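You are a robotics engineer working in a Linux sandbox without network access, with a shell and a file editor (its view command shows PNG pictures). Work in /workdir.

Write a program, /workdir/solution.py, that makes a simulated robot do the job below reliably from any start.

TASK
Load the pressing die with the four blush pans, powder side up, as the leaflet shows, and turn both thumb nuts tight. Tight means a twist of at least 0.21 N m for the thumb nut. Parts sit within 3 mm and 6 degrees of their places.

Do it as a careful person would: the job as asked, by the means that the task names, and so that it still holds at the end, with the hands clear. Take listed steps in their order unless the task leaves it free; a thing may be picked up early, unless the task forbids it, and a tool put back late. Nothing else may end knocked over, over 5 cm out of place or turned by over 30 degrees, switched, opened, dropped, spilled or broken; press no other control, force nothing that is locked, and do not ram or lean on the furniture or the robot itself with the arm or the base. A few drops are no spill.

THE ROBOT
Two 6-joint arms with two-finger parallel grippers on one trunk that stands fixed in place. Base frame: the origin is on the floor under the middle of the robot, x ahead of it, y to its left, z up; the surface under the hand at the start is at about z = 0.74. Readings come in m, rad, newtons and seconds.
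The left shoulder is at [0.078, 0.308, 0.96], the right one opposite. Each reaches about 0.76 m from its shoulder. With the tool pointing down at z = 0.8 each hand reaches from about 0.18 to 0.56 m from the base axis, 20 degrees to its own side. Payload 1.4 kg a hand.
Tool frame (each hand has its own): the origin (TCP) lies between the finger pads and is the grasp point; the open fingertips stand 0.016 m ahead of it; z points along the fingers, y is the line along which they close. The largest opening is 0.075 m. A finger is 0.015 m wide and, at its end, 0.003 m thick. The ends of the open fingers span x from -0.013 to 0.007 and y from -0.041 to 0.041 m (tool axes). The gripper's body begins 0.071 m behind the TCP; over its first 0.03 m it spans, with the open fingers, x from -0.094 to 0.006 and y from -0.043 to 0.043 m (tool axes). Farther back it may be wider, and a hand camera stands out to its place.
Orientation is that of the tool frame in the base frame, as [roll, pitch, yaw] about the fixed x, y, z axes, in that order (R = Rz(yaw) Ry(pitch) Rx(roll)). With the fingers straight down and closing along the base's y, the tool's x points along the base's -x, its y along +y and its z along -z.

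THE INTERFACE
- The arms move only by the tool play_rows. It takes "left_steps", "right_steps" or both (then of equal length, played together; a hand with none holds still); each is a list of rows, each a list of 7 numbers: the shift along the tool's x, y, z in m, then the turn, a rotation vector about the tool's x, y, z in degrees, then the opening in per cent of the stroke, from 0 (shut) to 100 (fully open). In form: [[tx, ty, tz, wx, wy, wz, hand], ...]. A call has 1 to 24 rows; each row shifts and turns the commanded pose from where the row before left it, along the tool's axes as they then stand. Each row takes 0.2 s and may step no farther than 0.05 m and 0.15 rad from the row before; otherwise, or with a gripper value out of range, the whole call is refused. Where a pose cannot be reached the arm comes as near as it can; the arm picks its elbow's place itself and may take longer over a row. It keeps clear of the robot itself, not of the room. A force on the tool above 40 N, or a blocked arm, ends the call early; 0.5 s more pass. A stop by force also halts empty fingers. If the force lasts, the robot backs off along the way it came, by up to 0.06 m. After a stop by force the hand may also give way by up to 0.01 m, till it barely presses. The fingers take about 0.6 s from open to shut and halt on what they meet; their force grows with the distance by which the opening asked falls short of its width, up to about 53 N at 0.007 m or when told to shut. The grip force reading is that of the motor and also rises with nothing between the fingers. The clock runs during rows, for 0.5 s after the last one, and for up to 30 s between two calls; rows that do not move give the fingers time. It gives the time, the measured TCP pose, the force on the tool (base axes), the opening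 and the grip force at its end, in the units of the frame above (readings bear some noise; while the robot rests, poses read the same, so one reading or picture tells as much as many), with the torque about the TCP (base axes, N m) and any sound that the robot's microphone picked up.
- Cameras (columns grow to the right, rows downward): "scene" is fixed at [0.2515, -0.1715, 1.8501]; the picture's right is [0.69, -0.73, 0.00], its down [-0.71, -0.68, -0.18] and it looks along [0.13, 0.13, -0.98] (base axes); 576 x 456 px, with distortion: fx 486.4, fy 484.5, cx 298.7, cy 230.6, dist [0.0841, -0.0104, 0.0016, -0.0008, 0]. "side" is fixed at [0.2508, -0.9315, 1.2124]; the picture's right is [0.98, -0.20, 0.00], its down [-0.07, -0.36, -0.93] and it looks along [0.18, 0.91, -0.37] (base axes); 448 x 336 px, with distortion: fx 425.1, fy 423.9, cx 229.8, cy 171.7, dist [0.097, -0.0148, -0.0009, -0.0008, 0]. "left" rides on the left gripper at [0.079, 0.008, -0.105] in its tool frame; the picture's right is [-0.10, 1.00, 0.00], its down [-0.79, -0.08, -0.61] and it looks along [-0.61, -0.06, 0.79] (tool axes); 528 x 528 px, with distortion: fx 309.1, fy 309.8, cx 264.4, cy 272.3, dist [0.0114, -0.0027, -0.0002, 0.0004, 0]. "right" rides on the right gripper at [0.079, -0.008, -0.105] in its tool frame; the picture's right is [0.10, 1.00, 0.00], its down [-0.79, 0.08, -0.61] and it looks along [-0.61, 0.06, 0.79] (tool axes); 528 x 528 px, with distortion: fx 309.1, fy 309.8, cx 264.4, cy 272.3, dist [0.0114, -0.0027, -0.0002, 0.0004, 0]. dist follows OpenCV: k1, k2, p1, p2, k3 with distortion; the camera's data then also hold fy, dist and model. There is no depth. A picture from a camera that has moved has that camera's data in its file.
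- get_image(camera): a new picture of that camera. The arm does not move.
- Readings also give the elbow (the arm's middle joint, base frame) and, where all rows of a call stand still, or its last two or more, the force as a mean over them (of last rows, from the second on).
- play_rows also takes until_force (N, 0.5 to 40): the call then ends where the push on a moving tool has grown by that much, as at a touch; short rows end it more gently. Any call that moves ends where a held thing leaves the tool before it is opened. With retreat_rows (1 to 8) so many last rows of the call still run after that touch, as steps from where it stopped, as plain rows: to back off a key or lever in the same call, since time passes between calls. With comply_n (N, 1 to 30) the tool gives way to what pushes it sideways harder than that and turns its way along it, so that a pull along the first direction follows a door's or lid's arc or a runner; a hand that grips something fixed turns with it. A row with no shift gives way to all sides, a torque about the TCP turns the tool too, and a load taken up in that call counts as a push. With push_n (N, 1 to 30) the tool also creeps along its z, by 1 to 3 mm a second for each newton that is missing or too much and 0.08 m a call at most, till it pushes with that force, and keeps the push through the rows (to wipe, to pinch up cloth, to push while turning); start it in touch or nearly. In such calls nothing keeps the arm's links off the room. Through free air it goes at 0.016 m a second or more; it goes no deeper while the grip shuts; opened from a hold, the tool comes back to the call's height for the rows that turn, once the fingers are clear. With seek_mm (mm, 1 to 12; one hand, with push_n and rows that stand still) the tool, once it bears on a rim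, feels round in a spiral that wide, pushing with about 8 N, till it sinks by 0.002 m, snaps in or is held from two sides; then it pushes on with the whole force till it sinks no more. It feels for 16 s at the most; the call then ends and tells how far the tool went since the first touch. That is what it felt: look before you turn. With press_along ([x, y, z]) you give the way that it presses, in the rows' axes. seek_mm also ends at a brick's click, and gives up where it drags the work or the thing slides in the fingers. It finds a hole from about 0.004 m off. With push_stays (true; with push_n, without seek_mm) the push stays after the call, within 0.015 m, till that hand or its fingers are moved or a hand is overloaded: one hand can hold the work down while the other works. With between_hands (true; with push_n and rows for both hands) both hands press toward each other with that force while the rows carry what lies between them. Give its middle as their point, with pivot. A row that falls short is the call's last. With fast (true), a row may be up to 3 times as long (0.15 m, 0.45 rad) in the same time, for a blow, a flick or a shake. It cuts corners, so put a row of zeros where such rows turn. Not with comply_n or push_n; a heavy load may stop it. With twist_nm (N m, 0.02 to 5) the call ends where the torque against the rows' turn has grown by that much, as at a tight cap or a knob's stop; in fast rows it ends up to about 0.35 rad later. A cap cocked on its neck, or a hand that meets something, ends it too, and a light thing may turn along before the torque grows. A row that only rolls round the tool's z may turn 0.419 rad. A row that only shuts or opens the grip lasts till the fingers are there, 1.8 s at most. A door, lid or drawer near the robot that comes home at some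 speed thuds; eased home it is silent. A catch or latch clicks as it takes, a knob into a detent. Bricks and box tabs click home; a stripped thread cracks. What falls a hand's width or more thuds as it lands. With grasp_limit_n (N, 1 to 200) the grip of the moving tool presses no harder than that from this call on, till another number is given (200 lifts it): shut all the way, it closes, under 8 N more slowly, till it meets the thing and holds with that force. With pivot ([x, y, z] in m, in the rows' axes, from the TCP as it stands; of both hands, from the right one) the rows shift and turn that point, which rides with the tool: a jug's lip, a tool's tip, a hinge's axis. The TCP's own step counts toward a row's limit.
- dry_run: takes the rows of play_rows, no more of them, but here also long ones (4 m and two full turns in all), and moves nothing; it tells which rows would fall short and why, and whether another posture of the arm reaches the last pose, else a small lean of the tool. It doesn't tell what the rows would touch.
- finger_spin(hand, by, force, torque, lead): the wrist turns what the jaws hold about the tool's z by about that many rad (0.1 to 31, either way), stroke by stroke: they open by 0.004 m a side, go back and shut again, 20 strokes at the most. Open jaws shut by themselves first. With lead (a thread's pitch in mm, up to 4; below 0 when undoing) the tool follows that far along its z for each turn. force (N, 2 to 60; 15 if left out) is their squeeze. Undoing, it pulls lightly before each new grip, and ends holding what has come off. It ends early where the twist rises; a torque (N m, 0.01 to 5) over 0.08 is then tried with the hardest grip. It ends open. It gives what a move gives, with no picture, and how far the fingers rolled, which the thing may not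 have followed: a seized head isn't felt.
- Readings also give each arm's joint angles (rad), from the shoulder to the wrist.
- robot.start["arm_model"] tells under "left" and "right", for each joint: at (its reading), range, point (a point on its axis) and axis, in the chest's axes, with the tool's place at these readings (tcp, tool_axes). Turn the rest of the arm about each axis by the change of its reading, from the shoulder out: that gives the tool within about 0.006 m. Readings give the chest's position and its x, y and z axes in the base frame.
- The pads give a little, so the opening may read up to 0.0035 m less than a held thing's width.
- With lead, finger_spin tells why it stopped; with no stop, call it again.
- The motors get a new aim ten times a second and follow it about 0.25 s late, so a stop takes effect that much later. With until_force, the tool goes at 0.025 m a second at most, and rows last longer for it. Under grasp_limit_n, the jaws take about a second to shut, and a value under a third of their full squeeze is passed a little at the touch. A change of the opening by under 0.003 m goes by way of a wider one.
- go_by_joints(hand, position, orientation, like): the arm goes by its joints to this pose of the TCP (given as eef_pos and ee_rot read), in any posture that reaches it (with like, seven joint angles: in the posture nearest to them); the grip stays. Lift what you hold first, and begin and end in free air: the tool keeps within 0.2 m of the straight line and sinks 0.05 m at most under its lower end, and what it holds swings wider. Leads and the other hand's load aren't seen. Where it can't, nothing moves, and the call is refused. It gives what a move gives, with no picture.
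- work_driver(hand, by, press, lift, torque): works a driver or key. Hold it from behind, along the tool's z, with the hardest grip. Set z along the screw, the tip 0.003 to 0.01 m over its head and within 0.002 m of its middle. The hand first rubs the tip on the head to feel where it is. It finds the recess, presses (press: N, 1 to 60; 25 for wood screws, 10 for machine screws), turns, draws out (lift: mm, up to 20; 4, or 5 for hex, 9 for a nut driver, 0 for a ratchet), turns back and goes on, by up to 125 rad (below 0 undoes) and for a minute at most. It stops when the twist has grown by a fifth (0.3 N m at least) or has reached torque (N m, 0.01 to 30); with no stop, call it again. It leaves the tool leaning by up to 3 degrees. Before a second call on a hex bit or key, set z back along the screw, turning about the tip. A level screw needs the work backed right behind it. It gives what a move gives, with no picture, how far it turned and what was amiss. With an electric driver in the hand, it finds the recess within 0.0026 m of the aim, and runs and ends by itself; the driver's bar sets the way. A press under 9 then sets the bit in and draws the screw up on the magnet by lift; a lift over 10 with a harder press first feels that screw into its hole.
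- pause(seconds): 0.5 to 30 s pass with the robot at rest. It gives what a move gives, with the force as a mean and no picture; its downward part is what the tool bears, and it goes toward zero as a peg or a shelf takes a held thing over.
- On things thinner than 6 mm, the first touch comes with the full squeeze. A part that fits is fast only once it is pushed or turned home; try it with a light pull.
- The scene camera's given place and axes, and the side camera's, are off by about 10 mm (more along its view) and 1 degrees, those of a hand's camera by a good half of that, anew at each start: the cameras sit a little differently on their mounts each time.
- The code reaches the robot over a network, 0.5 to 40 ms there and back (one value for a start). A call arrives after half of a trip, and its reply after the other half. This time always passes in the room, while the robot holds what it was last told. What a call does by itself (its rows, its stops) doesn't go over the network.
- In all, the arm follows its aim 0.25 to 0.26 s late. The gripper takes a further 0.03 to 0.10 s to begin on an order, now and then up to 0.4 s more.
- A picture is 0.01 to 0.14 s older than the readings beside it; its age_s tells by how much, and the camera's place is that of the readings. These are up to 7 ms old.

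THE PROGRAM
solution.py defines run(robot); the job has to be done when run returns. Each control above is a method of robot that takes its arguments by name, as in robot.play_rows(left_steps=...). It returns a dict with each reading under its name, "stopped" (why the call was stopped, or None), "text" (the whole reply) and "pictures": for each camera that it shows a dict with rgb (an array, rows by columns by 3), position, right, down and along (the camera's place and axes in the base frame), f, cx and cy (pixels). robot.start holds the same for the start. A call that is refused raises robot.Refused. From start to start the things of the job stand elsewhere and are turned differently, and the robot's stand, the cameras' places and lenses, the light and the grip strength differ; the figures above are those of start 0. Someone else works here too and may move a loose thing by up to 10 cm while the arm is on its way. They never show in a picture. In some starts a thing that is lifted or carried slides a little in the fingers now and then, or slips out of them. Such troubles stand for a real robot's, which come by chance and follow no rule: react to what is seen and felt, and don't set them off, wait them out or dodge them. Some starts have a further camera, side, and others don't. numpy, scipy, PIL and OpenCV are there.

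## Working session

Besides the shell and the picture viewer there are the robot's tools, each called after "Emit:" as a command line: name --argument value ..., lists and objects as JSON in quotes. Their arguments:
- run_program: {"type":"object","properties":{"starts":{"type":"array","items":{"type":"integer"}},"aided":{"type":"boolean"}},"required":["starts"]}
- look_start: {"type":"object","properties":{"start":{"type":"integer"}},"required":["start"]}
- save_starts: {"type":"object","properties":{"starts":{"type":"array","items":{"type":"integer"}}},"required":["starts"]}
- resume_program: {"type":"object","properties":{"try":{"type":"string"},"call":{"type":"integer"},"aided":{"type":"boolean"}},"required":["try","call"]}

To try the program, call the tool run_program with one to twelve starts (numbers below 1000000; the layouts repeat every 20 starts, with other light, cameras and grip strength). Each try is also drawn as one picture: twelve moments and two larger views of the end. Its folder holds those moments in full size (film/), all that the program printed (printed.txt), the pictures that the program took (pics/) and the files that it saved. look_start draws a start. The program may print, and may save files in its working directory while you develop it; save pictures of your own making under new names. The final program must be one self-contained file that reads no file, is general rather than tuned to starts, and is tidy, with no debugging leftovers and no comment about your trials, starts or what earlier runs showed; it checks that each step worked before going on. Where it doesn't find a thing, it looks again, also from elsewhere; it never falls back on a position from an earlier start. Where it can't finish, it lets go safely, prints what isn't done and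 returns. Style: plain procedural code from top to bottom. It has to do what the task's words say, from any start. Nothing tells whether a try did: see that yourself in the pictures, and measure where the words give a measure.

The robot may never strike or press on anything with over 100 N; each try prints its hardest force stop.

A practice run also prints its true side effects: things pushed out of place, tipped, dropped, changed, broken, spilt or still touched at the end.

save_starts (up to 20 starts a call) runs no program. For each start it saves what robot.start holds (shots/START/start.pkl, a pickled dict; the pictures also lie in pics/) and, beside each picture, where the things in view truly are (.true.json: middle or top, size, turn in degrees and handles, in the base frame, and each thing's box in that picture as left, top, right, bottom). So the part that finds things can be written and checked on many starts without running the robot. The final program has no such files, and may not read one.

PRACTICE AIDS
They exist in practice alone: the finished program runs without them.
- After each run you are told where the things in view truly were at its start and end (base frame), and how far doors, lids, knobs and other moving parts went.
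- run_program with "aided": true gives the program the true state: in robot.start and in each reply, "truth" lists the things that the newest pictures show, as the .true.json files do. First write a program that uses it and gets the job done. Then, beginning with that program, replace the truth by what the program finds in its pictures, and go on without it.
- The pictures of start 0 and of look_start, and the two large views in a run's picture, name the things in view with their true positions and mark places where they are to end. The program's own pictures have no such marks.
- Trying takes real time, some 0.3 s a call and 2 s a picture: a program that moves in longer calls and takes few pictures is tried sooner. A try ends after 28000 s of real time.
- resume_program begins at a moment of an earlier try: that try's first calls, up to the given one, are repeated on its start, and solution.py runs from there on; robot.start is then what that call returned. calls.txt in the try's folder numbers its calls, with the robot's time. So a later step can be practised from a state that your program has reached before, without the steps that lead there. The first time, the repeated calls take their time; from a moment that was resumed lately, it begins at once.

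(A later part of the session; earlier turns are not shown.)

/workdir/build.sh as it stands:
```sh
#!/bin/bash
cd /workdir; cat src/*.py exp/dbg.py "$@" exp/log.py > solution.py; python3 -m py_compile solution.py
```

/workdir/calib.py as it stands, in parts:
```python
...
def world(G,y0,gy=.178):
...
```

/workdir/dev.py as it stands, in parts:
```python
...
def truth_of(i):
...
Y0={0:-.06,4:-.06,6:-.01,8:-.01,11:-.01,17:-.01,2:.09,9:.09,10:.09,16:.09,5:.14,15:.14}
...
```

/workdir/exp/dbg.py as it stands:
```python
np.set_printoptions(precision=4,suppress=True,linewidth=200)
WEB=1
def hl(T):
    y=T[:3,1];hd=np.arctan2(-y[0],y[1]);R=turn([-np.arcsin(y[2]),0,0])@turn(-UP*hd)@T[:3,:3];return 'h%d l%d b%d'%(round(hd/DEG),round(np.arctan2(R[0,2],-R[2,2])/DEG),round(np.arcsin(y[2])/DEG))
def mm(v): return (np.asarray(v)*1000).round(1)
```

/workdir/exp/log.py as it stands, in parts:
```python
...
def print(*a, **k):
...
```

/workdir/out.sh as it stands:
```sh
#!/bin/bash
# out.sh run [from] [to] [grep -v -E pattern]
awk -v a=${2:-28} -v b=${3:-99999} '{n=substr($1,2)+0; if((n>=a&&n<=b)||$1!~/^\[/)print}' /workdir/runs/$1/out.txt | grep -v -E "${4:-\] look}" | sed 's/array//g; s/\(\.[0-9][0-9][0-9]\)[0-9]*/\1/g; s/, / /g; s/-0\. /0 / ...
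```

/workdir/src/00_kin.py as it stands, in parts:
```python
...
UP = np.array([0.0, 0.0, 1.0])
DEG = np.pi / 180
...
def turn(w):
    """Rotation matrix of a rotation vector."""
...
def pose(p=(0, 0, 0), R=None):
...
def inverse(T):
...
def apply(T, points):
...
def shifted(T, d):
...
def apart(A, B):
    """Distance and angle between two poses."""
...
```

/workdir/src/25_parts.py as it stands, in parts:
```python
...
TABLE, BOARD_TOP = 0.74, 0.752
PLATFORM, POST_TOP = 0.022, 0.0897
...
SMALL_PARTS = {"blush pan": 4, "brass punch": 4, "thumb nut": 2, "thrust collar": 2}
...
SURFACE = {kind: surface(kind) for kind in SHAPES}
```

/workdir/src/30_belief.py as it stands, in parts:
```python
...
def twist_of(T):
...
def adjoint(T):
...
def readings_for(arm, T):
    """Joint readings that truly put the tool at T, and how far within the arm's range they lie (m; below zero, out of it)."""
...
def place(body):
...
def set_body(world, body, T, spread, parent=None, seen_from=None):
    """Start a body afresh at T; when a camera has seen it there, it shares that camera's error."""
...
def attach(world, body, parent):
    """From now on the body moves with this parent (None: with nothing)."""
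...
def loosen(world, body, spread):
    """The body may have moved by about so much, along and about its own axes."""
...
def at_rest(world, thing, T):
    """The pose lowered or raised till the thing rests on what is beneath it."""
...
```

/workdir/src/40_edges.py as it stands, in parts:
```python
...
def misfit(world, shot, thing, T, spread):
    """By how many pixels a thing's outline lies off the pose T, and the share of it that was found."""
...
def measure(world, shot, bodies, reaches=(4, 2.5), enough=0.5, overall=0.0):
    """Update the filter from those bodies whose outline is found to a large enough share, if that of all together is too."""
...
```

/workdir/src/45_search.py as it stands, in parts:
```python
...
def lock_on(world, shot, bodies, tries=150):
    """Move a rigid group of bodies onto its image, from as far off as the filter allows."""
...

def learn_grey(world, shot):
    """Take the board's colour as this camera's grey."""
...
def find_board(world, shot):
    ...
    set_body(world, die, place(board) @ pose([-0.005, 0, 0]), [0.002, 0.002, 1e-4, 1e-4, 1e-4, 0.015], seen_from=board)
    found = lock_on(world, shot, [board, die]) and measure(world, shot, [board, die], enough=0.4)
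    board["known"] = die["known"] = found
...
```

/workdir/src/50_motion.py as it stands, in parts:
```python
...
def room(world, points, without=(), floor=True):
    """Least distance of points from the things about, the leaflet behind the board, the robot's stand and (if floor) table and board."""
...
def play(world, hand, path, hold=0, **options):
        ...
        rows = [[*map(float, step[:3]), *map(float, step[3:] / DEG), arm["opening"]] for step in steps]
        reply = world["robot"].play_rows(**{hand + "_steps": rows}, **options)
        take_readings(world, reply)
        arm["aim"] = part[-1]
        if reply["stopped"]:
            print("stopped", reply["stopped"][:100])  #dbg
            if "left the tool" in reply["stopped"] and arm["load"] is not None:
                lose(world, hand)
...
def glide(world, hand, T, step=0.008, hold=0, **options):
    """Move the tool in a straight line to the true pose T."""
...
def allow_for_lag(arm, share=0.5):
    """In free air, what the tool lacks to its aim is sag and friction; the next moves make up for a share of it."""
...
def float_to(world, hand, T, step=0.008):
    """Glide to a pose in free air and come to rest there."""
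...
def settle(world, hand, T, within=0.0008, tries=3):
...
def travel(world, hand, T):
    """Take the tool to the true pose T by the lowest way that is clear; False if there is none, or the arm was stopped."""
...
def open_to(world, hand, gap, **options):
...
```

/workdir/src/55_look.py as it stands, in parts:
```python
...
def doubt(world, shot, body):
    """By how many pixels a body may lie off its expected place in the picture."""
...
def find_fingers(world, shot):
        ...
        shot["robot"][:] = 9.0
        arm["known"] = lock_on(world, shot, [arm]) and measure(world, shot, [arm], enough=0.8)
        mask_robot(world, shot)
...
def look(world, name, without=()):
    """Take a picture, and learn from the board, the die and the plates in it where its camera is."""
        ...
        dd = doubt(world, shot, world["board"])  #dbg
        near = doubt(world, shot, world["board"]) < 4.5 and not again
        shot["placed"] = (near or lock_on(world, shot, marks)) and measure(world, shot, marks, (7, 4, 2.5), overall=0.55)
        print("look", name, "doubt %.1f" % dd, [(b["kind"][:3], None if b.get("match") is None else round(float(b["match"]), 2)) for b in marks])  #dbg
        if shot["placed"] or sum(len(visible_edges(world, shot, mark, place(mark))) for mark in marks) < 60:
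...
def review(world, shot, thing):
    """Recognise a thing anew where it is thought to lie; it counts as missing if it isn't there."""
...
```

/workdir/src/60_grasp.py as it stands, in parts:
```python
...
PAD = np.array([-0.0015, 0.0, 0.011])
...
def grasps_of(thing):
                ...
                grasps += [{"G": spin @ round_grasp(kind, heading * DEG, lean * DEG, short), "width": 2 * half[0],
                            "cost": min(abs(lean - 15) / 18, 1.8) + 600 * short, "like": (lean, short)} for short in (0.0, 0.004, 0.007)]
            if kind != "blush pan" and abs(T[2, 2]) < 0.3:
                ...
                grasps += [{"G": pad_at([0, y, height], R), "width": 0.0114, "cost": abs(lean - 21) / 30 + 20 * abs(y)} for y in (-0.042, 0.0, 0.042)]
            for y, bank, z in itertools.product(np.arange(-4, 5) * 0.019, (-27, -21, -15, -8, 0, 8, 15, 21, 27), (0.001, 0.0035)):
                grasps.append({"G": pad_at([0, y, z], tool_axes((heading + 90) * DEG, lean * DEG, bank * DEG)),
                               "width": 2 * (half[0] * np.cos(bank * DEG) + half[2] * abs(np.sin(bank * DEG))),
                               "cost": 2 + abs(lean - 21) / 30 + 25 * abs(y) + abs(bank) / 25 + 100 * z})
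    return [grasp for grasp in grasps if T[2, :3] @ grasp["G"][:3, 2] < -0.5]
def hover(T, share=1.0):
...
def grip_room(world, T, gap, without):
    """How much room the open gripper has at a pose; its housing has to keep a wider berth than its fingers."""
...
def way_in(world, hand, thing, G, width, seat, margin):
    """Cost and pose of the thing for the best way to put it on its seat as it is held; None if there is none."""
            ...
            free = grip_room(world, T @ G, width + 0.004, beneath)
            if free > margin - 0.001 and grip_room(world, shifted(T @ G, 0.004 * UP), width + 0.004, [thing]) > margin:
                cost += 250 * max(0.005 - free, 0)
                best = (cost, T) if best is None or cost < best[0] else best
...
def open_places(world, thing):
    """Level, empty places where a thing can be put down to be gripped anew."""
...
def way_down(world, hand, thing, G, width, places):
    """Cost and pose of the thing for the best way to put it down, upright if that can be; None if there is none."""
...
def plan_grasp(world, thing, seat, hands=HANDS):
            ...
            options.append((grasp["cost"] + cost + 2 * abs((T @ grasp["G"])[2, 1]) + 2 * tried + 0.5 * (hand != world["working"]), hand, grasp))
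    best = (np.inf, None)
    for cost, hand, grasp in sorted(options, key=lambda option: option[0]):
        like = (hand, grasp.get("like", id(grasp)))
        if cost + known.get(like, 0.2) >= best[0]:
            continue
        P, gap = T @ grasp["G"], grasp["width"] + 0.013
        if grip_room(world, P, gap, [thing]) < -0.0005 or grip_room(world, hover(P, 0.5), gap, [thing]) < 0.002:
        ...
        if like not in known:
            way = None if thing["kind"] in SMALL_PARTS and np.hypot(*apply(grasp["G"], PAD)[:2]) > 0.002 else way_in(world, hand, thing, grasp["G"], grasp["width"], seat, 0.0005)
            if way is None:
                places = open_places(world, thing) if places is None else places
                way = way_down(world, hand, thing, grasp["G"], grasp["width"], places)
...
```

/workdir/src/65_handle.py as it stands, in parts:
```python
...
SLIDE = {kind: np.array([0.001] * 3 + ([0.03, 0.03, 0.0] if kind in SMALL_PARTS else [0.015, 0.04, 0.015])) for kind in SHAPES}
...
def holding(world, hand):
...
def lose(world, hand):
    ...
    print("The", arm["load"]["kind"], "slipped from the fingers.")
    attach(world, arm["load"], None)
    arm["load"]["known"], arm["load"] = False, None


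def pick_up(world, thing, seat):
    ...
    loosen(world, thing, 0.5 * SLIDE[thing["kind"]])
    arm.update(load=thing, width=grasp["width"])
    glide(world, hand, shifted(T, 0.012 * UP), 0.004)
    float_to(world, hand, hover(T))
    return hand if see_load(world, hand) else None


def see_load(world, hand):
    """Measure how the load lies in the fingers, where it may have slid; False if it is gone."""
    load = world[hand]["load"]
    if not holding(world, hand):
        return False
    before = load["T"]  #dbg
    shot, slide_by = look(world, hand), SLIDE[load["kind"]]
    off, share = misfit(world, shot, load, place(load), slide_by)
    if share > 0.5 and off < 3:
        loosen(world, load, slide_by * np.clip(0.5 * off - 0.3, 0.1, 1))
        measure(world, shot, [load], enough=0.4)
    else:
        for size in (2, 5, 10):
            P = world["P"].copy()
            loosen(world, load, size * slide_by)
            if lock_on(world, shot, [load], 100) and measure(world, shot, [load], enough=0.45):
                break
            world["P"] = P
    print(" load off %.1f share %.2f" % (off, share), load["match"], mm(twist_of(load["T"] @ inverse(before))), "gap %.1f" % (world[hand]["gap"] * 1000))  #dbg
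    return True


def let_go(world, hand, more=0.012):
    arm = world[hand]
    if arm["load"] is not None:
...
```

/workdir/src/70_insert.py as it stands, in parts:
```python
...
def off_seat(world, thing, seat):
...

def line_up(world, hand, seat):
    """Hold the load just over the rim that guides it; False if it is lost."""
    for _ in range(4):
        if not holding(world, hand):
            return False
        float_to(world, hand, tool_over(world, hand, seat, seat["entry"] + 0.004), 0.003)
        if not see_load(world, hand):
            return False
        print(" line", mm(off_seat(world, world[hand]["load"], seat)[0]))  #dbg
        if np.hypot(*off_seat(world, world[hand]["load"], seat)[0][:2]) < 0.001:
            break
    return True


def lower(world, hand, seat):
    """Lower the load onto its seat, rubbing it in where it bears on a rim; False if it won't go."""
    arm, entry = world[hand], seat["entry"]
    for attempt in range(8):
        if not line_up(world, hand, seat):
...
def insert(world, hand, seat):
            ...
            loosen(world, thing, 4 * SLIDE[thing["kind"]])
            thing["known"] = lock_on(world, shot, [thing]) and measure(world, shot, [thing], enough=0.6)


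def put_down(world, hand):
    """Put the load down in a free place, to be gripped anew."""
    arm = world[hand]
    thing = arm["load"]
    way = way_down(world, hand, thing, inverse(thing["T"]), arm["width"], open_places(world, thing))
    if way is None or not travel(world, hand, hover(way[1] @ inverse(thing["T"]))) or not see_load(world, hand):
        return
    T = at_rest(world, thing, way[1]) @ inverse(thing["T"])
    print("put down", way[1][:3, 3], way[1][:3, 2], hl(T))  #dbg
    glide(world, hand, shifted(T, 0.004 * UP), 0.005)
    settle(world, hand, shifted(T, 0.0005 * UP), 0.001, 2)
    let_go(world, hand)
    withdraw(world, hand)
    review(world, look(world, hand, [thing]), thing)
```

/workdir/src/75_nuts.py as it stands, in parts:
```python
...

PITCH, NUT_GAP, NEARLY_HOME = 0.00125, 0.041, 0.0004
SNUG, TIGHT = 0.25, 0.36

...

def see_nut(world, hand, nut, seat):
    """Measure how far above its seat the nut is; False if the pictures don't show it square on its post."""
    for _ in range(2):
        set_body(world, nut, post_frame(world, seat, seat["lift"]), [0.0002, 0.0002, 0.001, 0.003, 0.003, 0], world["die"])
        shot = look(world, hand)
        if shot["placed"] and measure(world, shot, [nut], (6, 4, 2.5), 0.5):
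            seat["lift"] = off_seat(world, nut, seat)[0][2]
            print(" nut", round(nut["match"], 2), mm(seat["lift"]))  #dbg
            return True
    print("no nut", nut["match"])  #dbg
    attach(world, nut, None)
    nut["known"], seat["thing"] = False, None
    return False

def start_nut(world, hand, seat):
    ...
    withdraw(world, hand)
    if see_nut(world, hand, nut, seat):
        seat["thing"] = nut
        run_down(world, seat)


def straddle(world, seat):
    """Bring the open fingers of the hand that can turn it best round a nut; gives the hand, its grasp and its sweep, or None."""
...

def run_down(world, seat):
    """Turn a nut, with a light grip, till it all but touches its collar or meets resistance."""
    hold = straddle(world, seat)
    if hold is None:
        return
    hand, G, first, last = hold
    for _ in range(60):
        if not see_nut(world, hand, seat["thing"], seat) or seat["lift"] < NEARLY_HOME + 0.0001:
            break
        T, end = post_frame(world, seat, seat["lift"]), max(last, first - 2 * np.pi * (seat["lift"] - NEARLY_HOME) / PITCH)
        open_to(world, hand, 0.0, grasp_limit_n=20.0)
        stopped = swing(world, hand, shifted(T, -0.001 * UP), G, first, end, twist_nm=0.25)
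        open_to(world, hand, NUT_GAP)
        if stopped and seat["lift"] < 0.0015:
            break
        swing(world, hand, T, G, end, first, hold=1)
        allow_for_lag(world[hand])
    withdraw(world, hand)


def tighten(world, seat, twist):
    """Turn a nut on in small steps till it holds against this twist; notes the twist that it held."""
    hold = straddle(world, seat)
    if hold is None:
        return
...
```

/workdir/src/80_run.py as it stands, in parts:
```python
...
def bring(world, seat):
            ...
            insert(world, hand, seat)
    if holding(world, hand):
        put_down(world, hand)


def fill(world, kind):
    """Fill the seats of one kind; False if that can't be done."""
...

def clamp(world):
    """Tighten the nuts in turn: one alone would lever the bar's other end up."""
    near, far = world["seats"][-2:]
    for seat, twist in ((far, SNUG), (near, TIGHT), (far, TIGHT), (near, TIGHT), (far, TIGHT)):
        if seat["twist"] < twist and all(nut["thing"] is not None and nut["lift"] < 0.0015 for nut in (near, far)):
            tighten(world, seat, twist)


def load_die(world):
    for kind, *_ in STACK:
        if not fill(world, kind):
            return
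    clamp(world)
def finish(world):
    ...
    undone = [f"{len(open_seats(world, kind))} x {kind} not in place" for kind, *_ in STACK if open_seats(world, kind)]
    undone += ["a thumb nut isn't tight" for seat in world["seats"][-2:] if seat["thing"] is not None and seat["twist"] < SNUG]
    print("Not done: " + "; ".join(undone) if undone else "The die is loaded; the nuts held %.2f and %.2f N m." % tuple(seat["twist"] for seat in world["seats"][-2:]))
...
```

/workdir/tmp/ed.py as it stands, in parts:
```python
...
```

```bash
cd /workdir && ./out.sh 019_start49 648 660 'zzz'; ./out.sh 019_start49 740 760 'zzz'; python3 show.py 019_start49 f 640 653 746; grep -o "truly, at the end.*" runs/019_start49/*.txt | head -1 | cut -c1-1200; ls runs/019_start49
```

```text
[648] gripped gap 27.3 of 29.4 off [-.3 -.4 .4] [-.09 .19 .4 ] 53.7
[651] look left doubt 2.1 ['boa' .95 'die' .9 'nes' 1.0 'gui' .89 'pre' .45]
[651] load off .9 share 1.00 1.0 [-.4 .1 -.1 1.5 2.9 -1.7] gap 27.3
[653] look left doubt 2.3 ['boa' .12 'die' .28 'nes' .58 'gui' .55 'pre' .21]
[653] unplaced left False
[655] look left doubt 7.5 ['boa' .12 'die' .28 'nes' .58 'gui' .55 'pre' .21]
[655] unplaced left True
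[655] load off .1 share .95 .963 [0 0 -.1 .9 -.8 -.5] gap 27.0
[657] look left doubt 6.7 ['boa' .12 'die' .28 'nes' .58 'gui' .55 'pre' .21]
[657] unplaced left False
[659] look left doubt 9.8 ['boa' .12 'die' .28 'nes' .58 'gui' .55 'pre' .21]
[659] unplaced left True
[659] load off .2 share .86 .856 [.1 0 -.1 -.2 .4 .1] gap 27.0
[659] line [-2.1 1.4 12 ]
[741] look left doubt 2.6 ['boa' .83 'die' .09 'nes' None 'gui' .54 'pre' .04]
[741] unplaced left False
[743] look left doubt 7.5 ['boa' .83 'die' .09 'nes' None 'gui' .54 'pre' .04]
[743] unplaced left True
[744] look left doubt 7.6 ['boa' .83 'die' .09 'nes' None 'gui' .54 'pre' .04]
[744] unplaced left False
[746] look left doubt 10.4 ['boa' .83 'die' .09 'nes' None 'gui' .54 'pre' .04]
[746] unplaced left True
[746] no nut .846
[746] search thumb nut [.541 -.004 .752 ]
[750] look right doubt 2.4 ['boa' .9 'die' .66 'nes' 1.0 'gui' .94 'pre' .32]
[750] found thumb nut 1.01 [804 -65 749] [0 0 1]
[751] Not done: 1 x thumb nut not in place; a thumb nut isn't tight
calls.txt
film
film.png
log.pkl
out.txt
pics
printed.txt
solution.py
```

View /workdir/tmp/a.png

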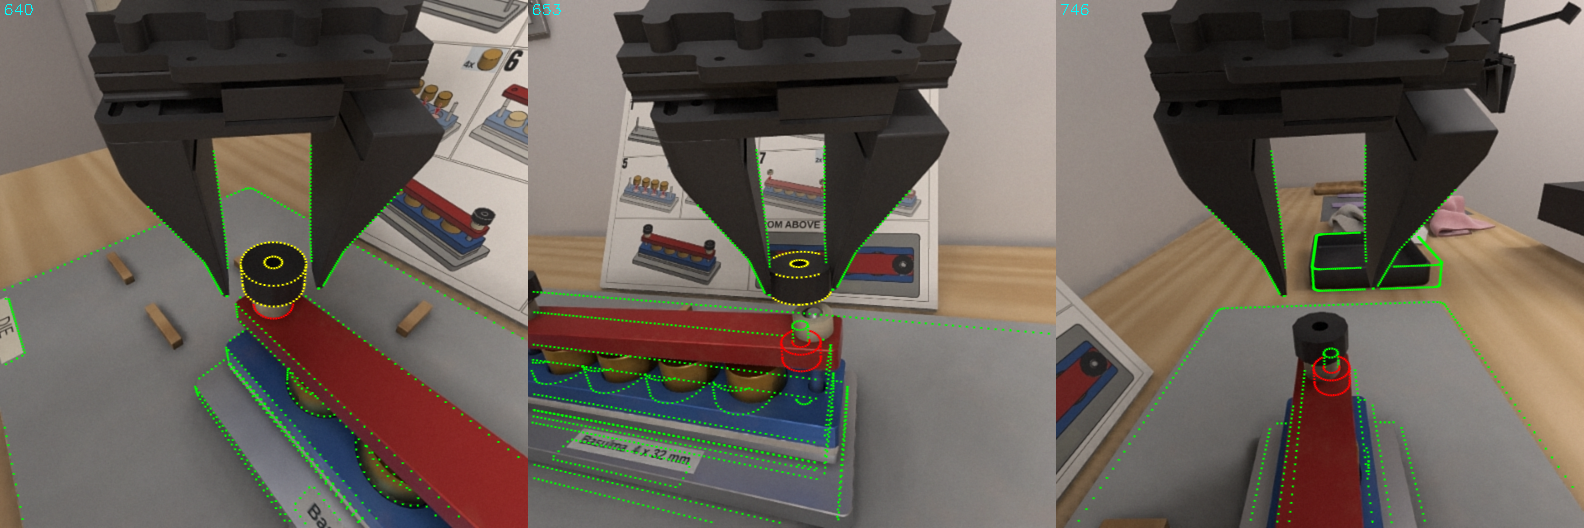

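```bash
cd /workdir
python3 - <<'P'
exec(open('tmp/ed.py').read())
# --- lock on, undoing a false lock
sub('45','''def learn_grey(''','''def find_again(world, shot, bodies, **options):
    """Lock on to bodies and measure them; if that fails, everything stays as it was."""
    before = [(body, body["T"], body.get("errors")) for body in world["bodies"]]
    if lock_on(world, shot, bodies) and measure(world, shot, bodies, **options):
        return True
    for body, T, errors in before:
        body.update(T=T, errors=errors)
    return False


def learn_grey(''')
sub('45','found = lock_on(world, shot, [board, die]) and measure(world, shot, [board, die], enough=0.4)','found = find_again(world, shot, [board, die], enough=0.4)')
sub('55','arm["known"] = lock_on(world, shot, [arm]) and measure(world, shot, [arm], enough=0.8)','arm["known"] = find_again(world, shot, [arm], enough=0.8)')
sub('55','''        near = doubt(world, shot, world["board"]) < 4.5 and not again
        shot["placed"] = (near or lock_on(world, shot, marks)) and measure(world, shot, marks, (7, 4, 2.5), overall=0.55)
''','''        fit = measure if doubt(world, shot, world["board"]) < 4.5 and not again else find_again
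        shot["placed"] = any(fit(world, shot, some, reaches=(7, 4, 2.5), overall=0.55) for some in [marks] + again * [marks[:2]])
''')
func('65','see_load','''
def see_load(world, hand):
    """Measure how the load lies in the fingers, where it may have slid; False if it is gone."""
    load = world[hand]["load"]
    if not holding(world, hand):
        return False
    before = load["T"]  #dbg
    shot, slide_by, slot = look(world, hand), SLIDE[load["kind"]], load["slot"]
    off, share = misfit(world, shot, load, place(load), slide_by)
    if share > 0.5 and off < 3:
        loosen(world, load, slide_by * np.clip(0.5 * off - 0.3, 0.1, 1))
        measure(world, shot, [load], enough=0.4)
    else:
        P, along_pads = world["P"], adjoint(inverse(load["T"]) @ pose(PAD)) * [0.001, 0, 0.001, 0, 0.06, 0]
        for size in (1.5, 4, 8):
            world["P"] = P.copy()
            world["P"][slot, slot] += np.diag(slide_by ** 2) + size ** 2 * along_pads @ along_pads.T
            if find_again(world, shot, [load], enough=max(0.5, min(share, 0.7) - 0.05)):
                break
        else:
            world["P"] = P
    print(" load off %.1f share %.2f" % (off, share), load["match"], mm(twist_of(load["T"] @ inverse(before))), "gap %.1f" % (world[hand]["gap"] * 1000))  #dbg
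    return holding(world, hand)
''')
sub('70','thing["known"] = lock_on(world, shot, [thing]) and measure(world, shot, [thing], enough=0.6)','thing["known"] = find_again(world, shot, [thing], enough=0.6)')
# --- guards when lowering
func('70','line_up','''
def line_up(world, hand, seat):
    """Hold the load just over the rim that guides it; False if it is lost, or can't be brought there."""
    for _ in range(4):
        if not holding(world, hand):
            return False
        T = tool_over(world, hand, seat, seat["entry"] + 0.004)
        if readings_for(world[hand], T)[1] < -0.005 or apart(world[hand]["T"], T)[1] > 0.3:
            return False
        float_to(world, hand, T, 0.003)
        if not see_load(world, hand):
            return False
        miss, tilt = off_seat(world, world[hand]["load"], seat)
        print(" line", mm(miss), round(tilt, 2))  #dbg
        if np.hypot(*miss[:2]) < 0.001 and tilt < 0.05:
            break
    return np.hypot(*miss[:2]) < 0.004 and tilt < 0.12
''')
sub('70','for attempt in range(8):','for attempt in range(6):')
# --- grasps
sub('60','(0.001, 0.0035)):','(0.001, 0.0035, 0.006)):')
sub('60','+ abs(bank) / 25 + 100 * z})','+ abs(bank) / 25 + 100 * z - 2 * (kind != "nest plate")})')
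sub('60','''            if free > margin - 0.001 and grip_room(world, shifted(T @ G, 0.004 * UP), width + 0.004, [thing]) > margin:
''','''            lift, gap = (0.0, width - 0.004) if thing["kind"] == "guide plate" else (0.004, width + 0.004)
            if free > margin - 0.001 and grip_room(world, shifted(T @ G, lift * UP), gap, [thing]) > margin:
''')
sub('60','''    best = (np.inf, None)
    for cost, hand, grasp in sorted(options, key=lambda option: option[0]):
        like = (hand, grasp.get("like", id(grasp)))
        if cost + known.get(like, 0.2) >= best[0]:
            continue
''','''    best = (np.inf, None)
    for direct, (cost, hand, grasp) in itertools.product((True, False), sorted(options, key=lambda option: option[0])):
        like = (direct, hand, grasp.get("like", id(grasp)))
        if cost + known.get(like, 0.2 if direct else 3.2) >= best[0] or direct and grasp.get("short"):
            continue
''')
sub('60','''            way = None if thing["kind"] in SMALL_PARTS and np.hypot(*apply(grasp["G"], PAD)[:2]) > 0.002 else way_in(world, hand, thing, grasp["G"], grasp["width"], seat, 0.0005)
            if way is None:
                places''','''            if direct:
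                way = way_in(world, hand, thing, grasp["G"], grasp["width"], seat, 0.0005)
            else:
                places''')
sub('60','''"like": (lean, short)} for short in (0.0, 0.004, 0.007)]''','''"like": (lean, short), "short": short}
                           for short in (0.0, 0.004, 0.007)]''')
# --- put back
sub('65','''    arm.update(load=thing, width=grasp["width"])
''','''    arm.update(load=thing, width=grasp["width"], gripped=T)
''')
sub('65','''    attach(world, arm["load"], None)
    arm["load"]["known"], arm["load"] = False, None
''','''    attach(world, arm["load"], None)
    world["failed grasps"].append((hand, arm["gripped"]))
    arm["load"]["known"], arm["load"] = False, None
''')
func('70','put_down','''
def put_down(world, hand):
    """Put the load down in a free place, or else back where it lay, to be gripped anew."""
    arm = world[hand]
    thing = arm["load"]
    if room(world, apply(place(thing), SURFACE[thing["kind"]])) < 0.003:
        glide(world, hand, shifted(arm["T"], UP * np.clip(BOARD_TOP + POST_TOP + 0.015 - place(thing)[2, 3], 0.01, 0.08)), 0.004)
    way = way_down(world, hand, thing, inverse(thing["T"]), arm["width"], open_places(world, thing)) if holding(world, hand) else None
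    for goal in ([] if way is None else [way[1]]) + [arm["gripped"] @ thing["T"]]:
        if holding(world, hand) and travel(world, hand, hover(goal @ inverse(thing["T"]))) and see_load(world, hand):
            goal = max(goal, at_rest(world, thing, goal), key=lambda T: T[2, 3])
            T = goal @ inverse(thing["T"])
            print("put down", goal[:3, 3], goal[:3, 2], hl(T))  #dbg
            if apart(arm["T"], T)[1] < 0.2:
                glide(world, hand, shifted(T, 0.004 * UP), 0.005)
                settle(world, hand, shifted(T, 0.0005 * UP), 0.001, 2)
                let_go(world, hand)
                withdraw(world, hand)
                review(world, look(world, hand, [thing]), thing)
''')
sub('50','''        reply = world["robot"].play_rows(**{hand + "_steps": rows}, **options)
''','''        try:
            reply = world["robot"].play_rows(**{hand + "_steps": rows}, **options)
        except world["robot"].Refused as refusal:
            print("A move was refused:", refusal)
            return "refused"
''')
# --- nuts
sub('75','''PITCH, NUT_GAP, NEARLY_HOME = 0.00125, 0.041, 0.0004
SNUG, TIGHT = 0.25, 0.36''','''PITCH, NUT_GAP, NEARLY_HOME = 0.00125, 0.041, 0.0018
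SNUG, TIGHT = 0.17, 0.36''')
func('75','see_nut','''
def see_nut(world, hand, nut, seat):
    """Measure how far above its seat the nut is; False if the pictures don't show it square on its post."""
    for spread in (0.001, 0.002):
        set_body(world, nut, post_frame(world, seat, seat["lift"]), [0.0002, 0.0002, spread, 0.003, 0.003, 0], world["die"])
        shot = look(world, hand, [world["pressure bar"]] * (seat["lift"] < NEARLY_HOME - 0.0003))
        if shot["placed"] and measure(world, shot, [nut], (6, 4, 2.5), 0.5):
            seat["lift"] = float(off_seat(world, nut, seat)[0][2])
            print(" nut", round(nut["match"], 2), mm(seat["lift"]))  #dbg
            return True
    print("no nut", nut["match"])  #dbg
    return False
''')
sub('75','''    seat["lift"] = off_seat(world, nut, seat)[0][2]
    if first''','''    seat["lift"] = float(off_seat(world, nut, seat)[0][2])
    if first''')
sub('75','''    if see_nut(world, hand, nut, seat):
        seat["thing"] = nut
        run_down(world, seat)
''','''    seat["thing"] = nut
    if not (see_nut(world, hand, nut, seat) and run_down(world, seat)):
        attach(world, nut, None)
        nut["known"], seat["thing"] = False, None
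''')
func('75','run_down','''
def run_down(world, seat):
    """Turn a nut, with a light grip, till it is nearly home; False if it isn't seen to go down its thread."""
    hold = straddle(world, seat)
    if hold is None:
        return False
    hand, G, first, last = hold
    for _ in range(60):
        if not see_nut(world, hand, seat["thing"], seat) and seat["lift"] > 0.006 or seat["lift"] < NEARLY_HOME + 0.0002:
            break
        T, end = post_frame(world, seat, seat["lift"]), max(last, first - 2 * np.pi * (seat["lift"] - NEARLY_HOME) / PITCH)
        open_to(world, hand, 0.0, grasp_limit_n=20.0)
        if swing(world, hand, shifted(T, -0.001 * UP), G, first, end, twist_nm=0.25):
            # It binds: turn it back with the hand.
            glide(world, hand, T @ pose(R=turn(UP * first)) @ G, 0.02)
            open_to(world, hand, NUT_GAP)
        else:
            seat["lift"] -= float(PITCH * (first - end) / (2 * np.pi))
            open_to(world, hand, NUT_GAP)
            swing(world, hand, T, G, end, first, hold=1)
        allow_for_lag(world[hand])
    withdraw(world, hand)
    return seat["lift"] < 0.004
''')
func('75','tighten','''
def tighten(world, seat, twist, back_off=0.0):
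    """Turn a nut on in small steps till it holds against this twist, then back by an angle; notes the twist that it holds."""
    hold = straddle(world, seat)
    if hold is None:
        return
    hand, G, first, last = hold
    seat["twist"] = 0.0
    for _ in range(int(18 / (first - last)) + 1):
        see_nut(world, hand, seat["thing"], seat)
        T, yaw, felt = post_frame(world, seat, seat["lift"]), first, 0.0
        open_to(world, hand, 0.0, grasp_limit_n=200.0)
        while yaw > last + 0.01 and seat["twist"] < twist:
            step = min(0.05 if felt > 0.15 or yaw == first else 0.12 if felt > 0.07 or twist > SNUG else 0.3, yaw - last)
            swing(world, hand, T, G, yaw, yaw - step)
            yaw, felt, before = yaw - step, twist_on(world, hand, T), felt
            seat["twist"] = min(felt, before)
            print(" t %.2f" % felt)  #dbg
        if seat["twist"] >= twist:
            break
        open_to(world, hand, NUT_GAP)
        swing(world, hand, T, G, yaw, first, hold=1)
    print("tightened", round(seat["twist"], 2), mm(seat["lift"]))  #dbg
    while seat["twist"] >= twist and back_off > 0.01:
        if yaw > first - 0.01:
            open_to(world, hand, NUT_GAP)
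            swing(world, hand, T, G, first, last)
            open_to(world, hand, 0.0)
            yaw = last
        step = min(back_off, first - yaw)
        swing(world, hand, T, G, yaw, yaw + step)
        yaw, back_off = yaw + step, back_off - step
        seat["twist"] *= back_off > 0.01
    open_to(world, hand, NUT_GAP)
    withdraw(world, hand)
''')
func('80','clamp','''
def clamp(world):
    """Tighten the nuts in turn. The first one to bear levers the bar's other end up, so it is eased till the second bears too."""
    near, far = world["seats"][-2:]
    tighten(world, far, SNUG, back_off=110 * DEG)
    tighten(world, near, SNUG)
    for seat in (far, near, far):
        tighten(world, seat, TIGHT)
    for seat in (near, far):
        if seat["twist"] < TIGHT:
            tighten(world, seat, TIGHT)
''')
sub('80','seat["twist"] < SNUG]','seat["twist"] < 0.25]')
sub('80','''    if holding(world, hand):
        put_down(world, hand)


def fill''','''    for _ in range(3):
        if holding(world, hand):
            put_down(world, hand)


def fill''')
P
./build.sh; OMP_NUM_THREADS=1 python3 tmp/t_g.py; cat tmp/t_plan.py; cat dev.py; python3 - <<'P'
import json,glob
for s in range(20):
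    far=[]
    seen={}
    for f in glob.glob(f'/workdir/shots/{s}/pics/*.true.json'):
        d=json.load(open(f))
        for t in (d if isinstance(d,list) else d.get('things',[])):
            m=t.get('middle')
            if m and t.get('name','').split()[-1] in('pan','punch','collar','nut'):
                r=min(((m[0]-.06)**2+(m[1]-y)**2)**.5 for y in(.3,-.3))
                if r>.635 or r<.25: seen[tuple(m)]=(t['name'],m,round(r,3))
    if seen: print(s,list(seen.values()))
P
```

```text
019_start44 left h0 l42 b8 [0.    0.    0.006] 3.832731005227466 (np.float64(1.834413871715311), 'h-90 l42 b8') 8.873666524887085
019_start41 left h0 l24 b8 [0.    0.    0.006] 2.7714059805224474 (np.float64(1.3522295516111575), 'h-90 l24 b8') 5.486416578292847
019_start49 left h0 l24 b0 [0.     0.     0.0035] 1.8426632562128944 (np.float64(1.2990775289077328), 'h-90 l24 b0') 3.2560479640960693
exec(open('/workdir/dev.py').read())
WEB=1
def hl(T):
    y=T[:3,1];hd=np.arctan2(-y[0],y[1]);R=turn([-np.arcsin(y[2]),0,0])@turn(-UP*hd)@T[:3,:3];return 'h%d l%d b%d'%(round(hd/DEG),round(np.arctan2(R[0,2],-R[2,2])/DEG),round(np.arcsin(y[2])/DEG))
for i in map(int,sys.argv[1:]):
    w=pickle.load(open('tmp/w%d.pkl'%i,'rb'));D=place(w['die']);print('==',i)
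    for th in w['things'][2:]:
        k=th['kind']
        if k=='tray' or not th['known']: continue
        T=place(th)
        if k in SMALL_PARTS and T[2,2]>.99 and .27<T[0,3]<.68: continue
        seat=D@pose([0,{'blush pan':-.021,'brass punch':-.021,'thumb nut':.098,'thrust collar':.098}.get(k,0),{'nest plate':.025,'guide plate':.035,'pressure bar':.064,'blush pan':.027,'brass punch':.045,'thrust collar':.075,'thumb nut':.098}[k]])
        t=time.time();g=plan_grasp(w,th,seat);t=time.time()-t
        if g is None: print(k[-5:],T[:3,3].round(3),T[:3,2].round(1),None);continue
        a=way_in(w,g['hand'],th,g['G'],g['width'],seat);b=a or way_down(w,g['hand'],th,g['G'],g['width'],open_places(w,th))
        print(k[-5:],T[:2,3].round(2),T[:3,2].round(1),g['hand'],'%.1f'%g['cost'],hl(T@g['G']),(apply(g['G'],PAD)*1000).round(),'in' if a else ('down',b[1][:2,3].round(2),b[1][:3,2].round(1)),hl(b[1]@g['G']),'%.1fs'%t)
import time,glob,pickle,sys,os,json
from scipy.optimize import least_squares
for _f in sorted(glob.glob('/workdir/src/*.py')): exec(compile(open(_f).read(),_f,'exec'))
np.set_printoptions(precision=4,suppress=True,linewidth=200)
def load_log(run):
    return pickle.load(open(f'/workdir/runs/{run}/log.pkl','rb'))
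def shots_of(run):
    log,notes=load_log(run);out=[];last=None
    for i,(n,k,rep) in enumerate(log):
        if 'clock' in rep: last=rep
        for c,p in rep['pictures'].items():
            p=dict(p);p['rgb']=cv2.imdecode(p['rgb'],1);out.append(dict(i=i,cam=c,pic=p,rep=last,truth=rep.get('truth')))
    return out
def start_of(i): return pickle.load(open(f'/workdir/shots/{i}/start.pkl','rb'))
def truth_of(i):
    th={}
    for f in glob.glob(f'/workdir/shots/{i}/pics/*.true.json'):
        for t in json.load(open(f))['things']: th[(t['name'],tuple(t['centre']))]=t
    return list(th.values())
def save(n,rgb,sc=1):
    if sc!=1: rgb=cv2.resize(rgb,None,fx=sc,fy=sc,interpolation=cv2.INTER_CUBIC if sc>1 else cv2.INTER_AREA)
    cv2.imwrite(f'/workdir/tmp/{n}.png',np.ascontiguousarray(rgb[...,::-1]) if rgb.ndim==3 else rgb)
def grid(ims,cols):
    H=max(i.shape[0] for i in ims);W=max(i.shape[1] for i in ims)
    M=np.zeros(((len(ims)+cols-1)//cols*H,cols*W,3),np.uint8)
    for k,i in enumerate(ims): M[k//cols*H:k//cols*H+i.shape[0],k%cols*W:k%cols*W+i.shape[1]]=i
    return M
def rd(rep,h): return pose(rep[h+'_eef_pos'],Rotation.from_euler('xyz',rep[h+'_ee_rot']).as_matrix())

class Fake:
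    def __init__(s,st): s.start=st
def overlay(world,shot,sc=2,things=None,mask=True):
    im=cv2.resize(shot['rgb'].astype('u1'),None,fx=sc,fy=sc,interpolation=cv2.INTER_CUBIC);C=place(shot['camera'])
    if mask:
        cs,_=cv2.findContours(cv2.resize((shot['robot']<8).astype('u1'),None,fx=sc,fy=sc),cv2.RETR_LIST,cv2.CHAIN_APPROX_SIMPLE);cv2.drawContours(im,cs,-1,(255,0,255),1)
    for b in things or world['things']+([world[shot['name']]] if shot['name'] in HANDS else []):
        if not b['known'] and b['kind']!='arm': continue
        rows=visible_edges(world,shot,b,place(b))
        col={'blush pan':(0,0,255),'thumb nut':(255,255,0),'thrust collar':(255,0,0)}.get(b['kind'],(0,255,0))
        for u in project(shot['lens'],apply(inverse(C)@place(b),rows[:,:3])): cv2.circle(im,tuple(np.round(((u+.5)*sc-.5)*16).astype(int)),8,col,-1,cv2.LINE_AA,4)
    return im
Y0={0:-.06,4:-.06,6:-.01,8:-.01,11:-.01,17:-.01,2:.09,9:.09,10:.09,16:.09,5:.14,15:.14}
def to_truth(world,i): return pose([.55,Y0.get(i%20,.04),.752])@inverse(place(world['board']))
def compare(world,i,tr=None,lim=.006):
    A=to_truth(world,i);tr=tr or truth_of(i);out=[]
    for b in world['things'][2:]:
        c=[t for t in tr if t['name']==b['kind']]
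        if not b['known']: out.append('MISSING '+b['kind']);continue
        if not c: continue
        T=A@place(b);t=min(c,key=lambda t:np.linalg.norm(t['centre']-T[:3,3]));e=T[:3,3]-t['centre'];tilt=np.arccos(np.clip(T[2,2],-1,1))/DEG
        if np.linalg.norm(e)>lim or abs(tilt-t.get('tilt',0))>10: out.append('%s %s err %s tilt %d/%d'%(b['kind'],t['centre'],(e*1000).round(1),tilt,t.get('tilt',0)))
    return out
exec(open('/workdir/exp/dbg.py').read())
_LOGS={}
def moment(run,i):
    if run not in _LOGS: _LOGS[run]=load_log(run)
    log,snaps=_LOGS[run]
    i-=log[0][1].get('offset',0)
    while i not in snaps: i-=1
    w=pickle.loads(snaps[i]);(c,p),=log[i][2]['pictures'].items();p=dict(p,rgb=cv2.imdecode(p['rgb'],1));return w,new_shot(w,c,p)
```

```bash
cd /workdir && OMP_NUM_THREADS=1 python3 - <<'P'
exec(open('/workdir/dev.py').read())
for s in range(20):
    o=[]
    for t in truth_of(s):
        m=t['centre']
        if t['name'] in SMALL_PARTS:
            r=min(np.hypot(m[0]-.06,m[1]-y) for y in(.3,-.3))
            if r>.635 or r<.25 or t.get('tilt',0)>8: o.append('%s %s r%.3f t%d'%(t['name'][-5:],m,r,t.get('tilt',0)))
    print(s,Y0.get(s,.04),'; '.join(o))
P
./build.sh
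```

```text
0 -0.06 h pan [0.281, -0.226, 0.745] r0.233 t0; punch [0.64, -0.399, 0.756] r0.588 t90
1 0.04 h pan [0.396, 0.011, 0.752] r0.443 t33; b nut [0.394, -0.238, 0.751] r0.340 t30
2 0.09 h pan [0.752, -0.216, 0.745] r0.697 t0; punch [0.515, -0.246, 0.756] r0.458 t90
3 0.04 punch [0.576, -0.305, 0.756] r0.516 t90; ollar [0.573, 0.36, 0.749] r0.516 t90
4 -0.06 
5 0.14 punch [0.7, -0.198, 0.756] r0.648 t90; punch [0.681, -0.016, 0.765] r0.683 t0; h pan [0.568, -0.18, 0.752] r0.522 t29; ollar [0.295, 0.263, 0.745] r0.238 t0; b nut [0.393, 0.125, 0.751] r0.376 t27; b nut [0.442, -0.18, 0.754] r0.400 t57
6 -0.01 h pan [0.75, -0.266, 0.745] r0.691 t0; h pan [0.481, -0.332, 0.751] r0.422 t27
7 0.04 h pan [0.391, -0.124, 0.751] r0.375 t26; punch [0.732, -0.226, 0.756] r0.676 t90
8 -0.01 h pan [0.4, 0.048, 0.754] r0.423 t45; punch [0.729, -0.262, 0.756] r0.670 t90
9 0.09 h pan [0.393, -0.008, 0.751] r0.443 t27; h pan [0.261, -0.179, 0.745] r0.235 t0; punch [0.713, -0.191, 0.757] r0.662 t17; punch [0.387, -0.135, 0.758] r0.366 t25
10 0.09 
11 -0.01 punch [0.373, -0.116, 0.757] r0.363 t90; h pan [0.651, -0.325, 0.754] r0.592 t45
12 0.04 punch [0.387, -0.042, 0.756] r0.417 t16; punch [0.621, -0.305, 0.756] r0.561 t90; ollar [0.374, -0.263, 0.745] r0.316 t180
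13 0.04 h pan [0.574, -0.279, 0.752] r0.514 t31; punch [0.389, -0.115, 0.758] r0.377 t28; b nut [0.392, 0.139, 0.754] r0.369 t90
14 0.04 h pan [0.546, -0.277, 0.753] r0.487 t36
15 0.14 ollar [0.684, -0.028, 0.757] r0.681 t0; b nut [0.394, 0.294, 0.751] r0.334 t32
16 0.09 h pan [0.401, -0.221, 0.754] r0.350 t48
17 -0.01 
18 0.04 
19 0.04 punch [0.537, -0.288, 0.758] r0.477 t25; ollar [0.39, 0.191, 0.749] r0.348 t90
```

Emit:
run_program --starts '[42,44,47]'

```text
start 42: the program ran to its end; ended at 228 s after 143 calls; force stops 0; side effects: none; picture: runs/022_start42/film.png
truly, at the start (base frame, m): nest plate middle [0.55, 0.352, 0.763], turned 0.0 degrees; guide plate middle [0.55, 0.268, 0.767], turned 0.0 degrees; pressure bar middle [0.65, 0.09, 0.766], turned -90.0 degrees; blush pan middle [0.752, -0.215, 0.745], turned 113.0 degrees; brass punch middle [0.65, -0.207, 0.765], turned -180.0 degrees; blush pan middle [0.346, 0.041, 0.745], turned 113.0 degrees; brass punch middle [0.433, -0.196, 0.765], turned -147.0 degrees; blush pan middle [0.312, -0.043, 0.745], turned -14.0 degrees; brass punch middle [0.425, -0.089, 0.765], turned -112.0 degrees; blush pan middle [0.612, -0.103, 0.757], turned 45.0 degrees; brass punch middle [0.515, -0.246, 0.756], turned 1.0 degrees; thrust collar middle [0.238, 0.024, 0.745], turned -7.0 degrees; thrust collar middle [0.33, 0.14, 0.745], turned 43.0 degrees; thumb nut middle [0.414, 0.031, 0.76], turned 58.0 degrees; thumb nut middle [0.375, 0.268, 0.748], turned -169.0 degrees; die base middle [0.545, 0.09, 0.797], turned -90.0 degrees
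truly, at the end (base frame, m): nest plate middle [0.546, 0.09, 0.777], turned -90.0 degrees; guide plate middle [0.55, 0.268, 0.767], turned 0.0 degrees; pressure bar middle [0.65, 0.09, 0.766], turned -90.0 degrees; blush pan middle [0.782, -0.216, 0.745], turned 96.0 degrees; brass punch middle [0.65, -0.207, 0.765], turned -180.0 degrees; blush pan middle [0.545, 0.153, 0.779], turned 34.0 degrees; brass punch middle [0.433, -0.196, 0.765], turned -147.0 degrees; blush pan middle [0.545, 0.112, 0.779], turned -7.0 degrees; brass punch middle [0.425, -0.089, 0.765], turned -112.0 degrees; blush pan middle [0.545, 0.069, 0.779], turned 65.0 degrees; brass punch middle [0.515, -0.246, 0.756], turned 1.0 degrees; thrust collar middle [0.238, 0.024, 0.745], turned -7.0 degrees; thrust collar middle [0.33, 0.14, 0.745], turned 43.0 degrees; thumb nut middle [0.414, 0.031, 0.76], turned 58.0 degrees; thumb nut middle [0.375, 0.268, 0.748], turned -169.0 degrees; pink face cloth middle [0.256, -0.615, 0.761], its own corners [[0.233, -0.526, 0.743], [0.288, -0.619, 0.743], [0.258, -0.723, 0.743], [0.162, -0.572, 0.743]], 33% lying open
[143] Not done: 1 x blush pan not in place; 1 x guide plate not in place; 4 x brass punch not in place; 1 x pressure bar not in place; 2 x thrust collar not in place; 2 x thumb nut not in place cpu 37

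start 44: the program ran to its end; ended at 1400 s after 867 calls; force stops 0; side effects: none; picture: runs/022_start44/film.png
truly, at the start (base frame, m): nest plate middle [0.55, 0.202, 0.763], turned 0.0 degrees; guide plate middle [0.55, 0.118, 0.767], turned 0.0 degrees; pressure bar middle [0.65, -0.06, 0.766], turned -90.0 degrees; blush pan middle [0.438, -0.064, 0.757], turned -33.0 degrees; brass punch middle [0.409, -0.317, 0.765], turned 105.0 degrees; blush pan middle [0.496, -0.39, 0.745], turned 17.0 degrees; brass punch middle [0.621, -0.246, 0.765], turned 130.0 degrees; blush pan middle [0.664, -0.336, 0.757], turned -101.0 degrees; brass punch middle [0.576, -0.39, 0.753], turned 30.0 degrees; blush pan middle [0.339, -0.175, 0.745], turned -112.0 degrees; brass punch middle [0.675, -0.4, 0.753], turned 103.0 degrees; thrust collar middle [0.288, 0.078, 0.745], turned -150.0 degrees; thrust collar middle [0.534, -0.306, 0.757], turned -16.0 degrees; thumb nut middle [0.387, -0.246, 0.748], turned 36.0 degrees; thumb nut middle [0.35, -0.05, 0.748], turned -177.0 degrees; black sock tray middle [0.485, -0.525, 0.757], turned -90.0 degrees
truly, at the end (base frame, m): nest plate middle [0.545, -0.059, 0.777], turned 90.0 degrees; guide plate middle [0.546, -0.06, 0.787], turned 90.0 degrees; pressure bar middle [0.545, -0.059, 0.816], turned -90.0 degrees; blush pan middle [0.545, 0.003, 0.779], turned -4.0 degrees; brass punch middle [0.546, -0.039, 0.797], turned 157.0 degrees; blush pan middle [0.545, -0.122, 0.779], turned 146.0 degrees; brass punch middle [0.546, 0.003, 0.797], turned 161.0 degrees; brass punch middle [0.547, -0.081, 0.797], turned 102.0 degrees; blush pan middle [0.545, -0.038, 0.779], turned -112.0 degrees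; brass punch middle [0.546, -0.123, 0.797], turned 64.0 degrees; thrust collar middle [0.546, 0.039, 0.827], turned -137.0 degrees; thrust collar middle [0.546, -0.157, 0.827], turned 10.0 degrees; thumb nut middle [0.545, -0.158, 0.84], turned 164.0 degrees; thumb nut middle [0.545, 0.038, 0.84], turned -113.0 degrees; pink face cloth middle [0.256, -0.765, 0.761], its own corners [[0.233, -0.676, 0.743], [0.288, -0.769, 0.743], [0.258, -0.873, 0.743], [0.162, -0.722, 0.743]], 33% lying open; black sock tray middle [0.485, -0.525, 0.757], turned -90.0 degrees
[867] The die is loaded; the nuts held 0.77 and 0.47 N m. cpu 94

start 47: the program ran to its end; ended at 350 s after 217 calls; force stops 0; side effects: none; picture: runs/022_start47/film.png
truly, at the start (base frame, m): nest plate middle [0.55, 0.302, 0.763], turned 0.0 degrees; guide plate middle [0.55, 0.218, 0.767], turned 0.0 degrees; pressure bar middle [0.65, 0.04, 0.766], turned -90.0 degrees; blush pan middle [0.449, -0.045, 0.757], turned 57.0 degrees; brass punch middle [0.396, -0.295, 0.753], turned -124.0 degrees; blush pan middle [0.391, -0.124, 0.751], turned 1.0 degrees; brass punch middle [0.598, -0.3, 0.753], turned 1.0 degrees; blush pan middle [0.319, -0.028, 0.745], turned 60.0 degrees; brass punch middle [0.732, -0.226, 0.756], turned -98.0 degrees; blush pan middle [0.307, -0.178, 0.745], turned -22.0 degrees; brass punch middle [0.684, -0.289, 0.753], turned 43.0 degrees; thrust collar middle [0.364, 0.085, 0.745], turned 4.0 degrees; thrust collar middle [0.529, -0.135, 0.757], turned 2.0 degrees; thumb nut middle [0.462, -0.217, 0.76], turned -49.0 degrees; thumb nut middle [0.594, -0.193, 0.76], turned -70.0 degrees; pink face cloth middle [0.256, -0.665, 0.761], its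 own corners [[0.233, -0.576, 0.743], [0.288, -0.669, 0.743], [0.258, -0.773, 0.743], [0.162, -0.622, 0.743]], 33% lying open
truly, at the end (base frame, m): nest plate middle [0.545, 0.04, 0.777], turned -90.0 degrees; guide plate middle [0.545, 0.04, 0.787], turned -90.0 degrees; pressure bar middle [0.65, 0.04, 0.766], turned -90.0 degrees; blush pan middle [0.545, 0.06, 0.779], turned 66.0 degrees; brass punch middle [0.396, -0.295, 0.753], turned -124.0 degrees; blush pan middle [0.545, 0.019, 0.779], turned 139.0 degrees; brass punch middle [0.598, -0.3, 0.753], turned 1.0 degrees; blush pan middle [0.545, 0.102, 0.779], turned 70.0 degrees; brass punch middle [0.732, -0.226, 0.756], turned -98.0 degrees; blush pan middle [0.545, -0.023, 0.779], turned -23.0 degrees; brass punch middle [0.684, -0.289, 0.753], turned 43.0 degrees; thrust collar middle [0.364, 0.085, 0.745], turned 4.0 degrees; thrust collar middle [0.529, -0.135, 0.757], turned 2.0 degrees; thumb nut middle [0.462, -0.217, 0.76], turned -49.0 degrees; thumb nut middle [0.594, -0.193, 0.76], turned -70.0 degrees; pink face cloth middle [0.256, -0.665, 0.761], its own corners [[0.233, -0.576, 0.743], [0.288, -0.669, 0.743], [0.258, -0.773, 0.743], [0.162, -0.622, 0.743]], 33% lying open
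[217] Not done: 4 x brass punch not in place; 1 x pressure bar not in place; 2 x thrust collar not in place; 2 x thumb nut not in place cpu 62
```

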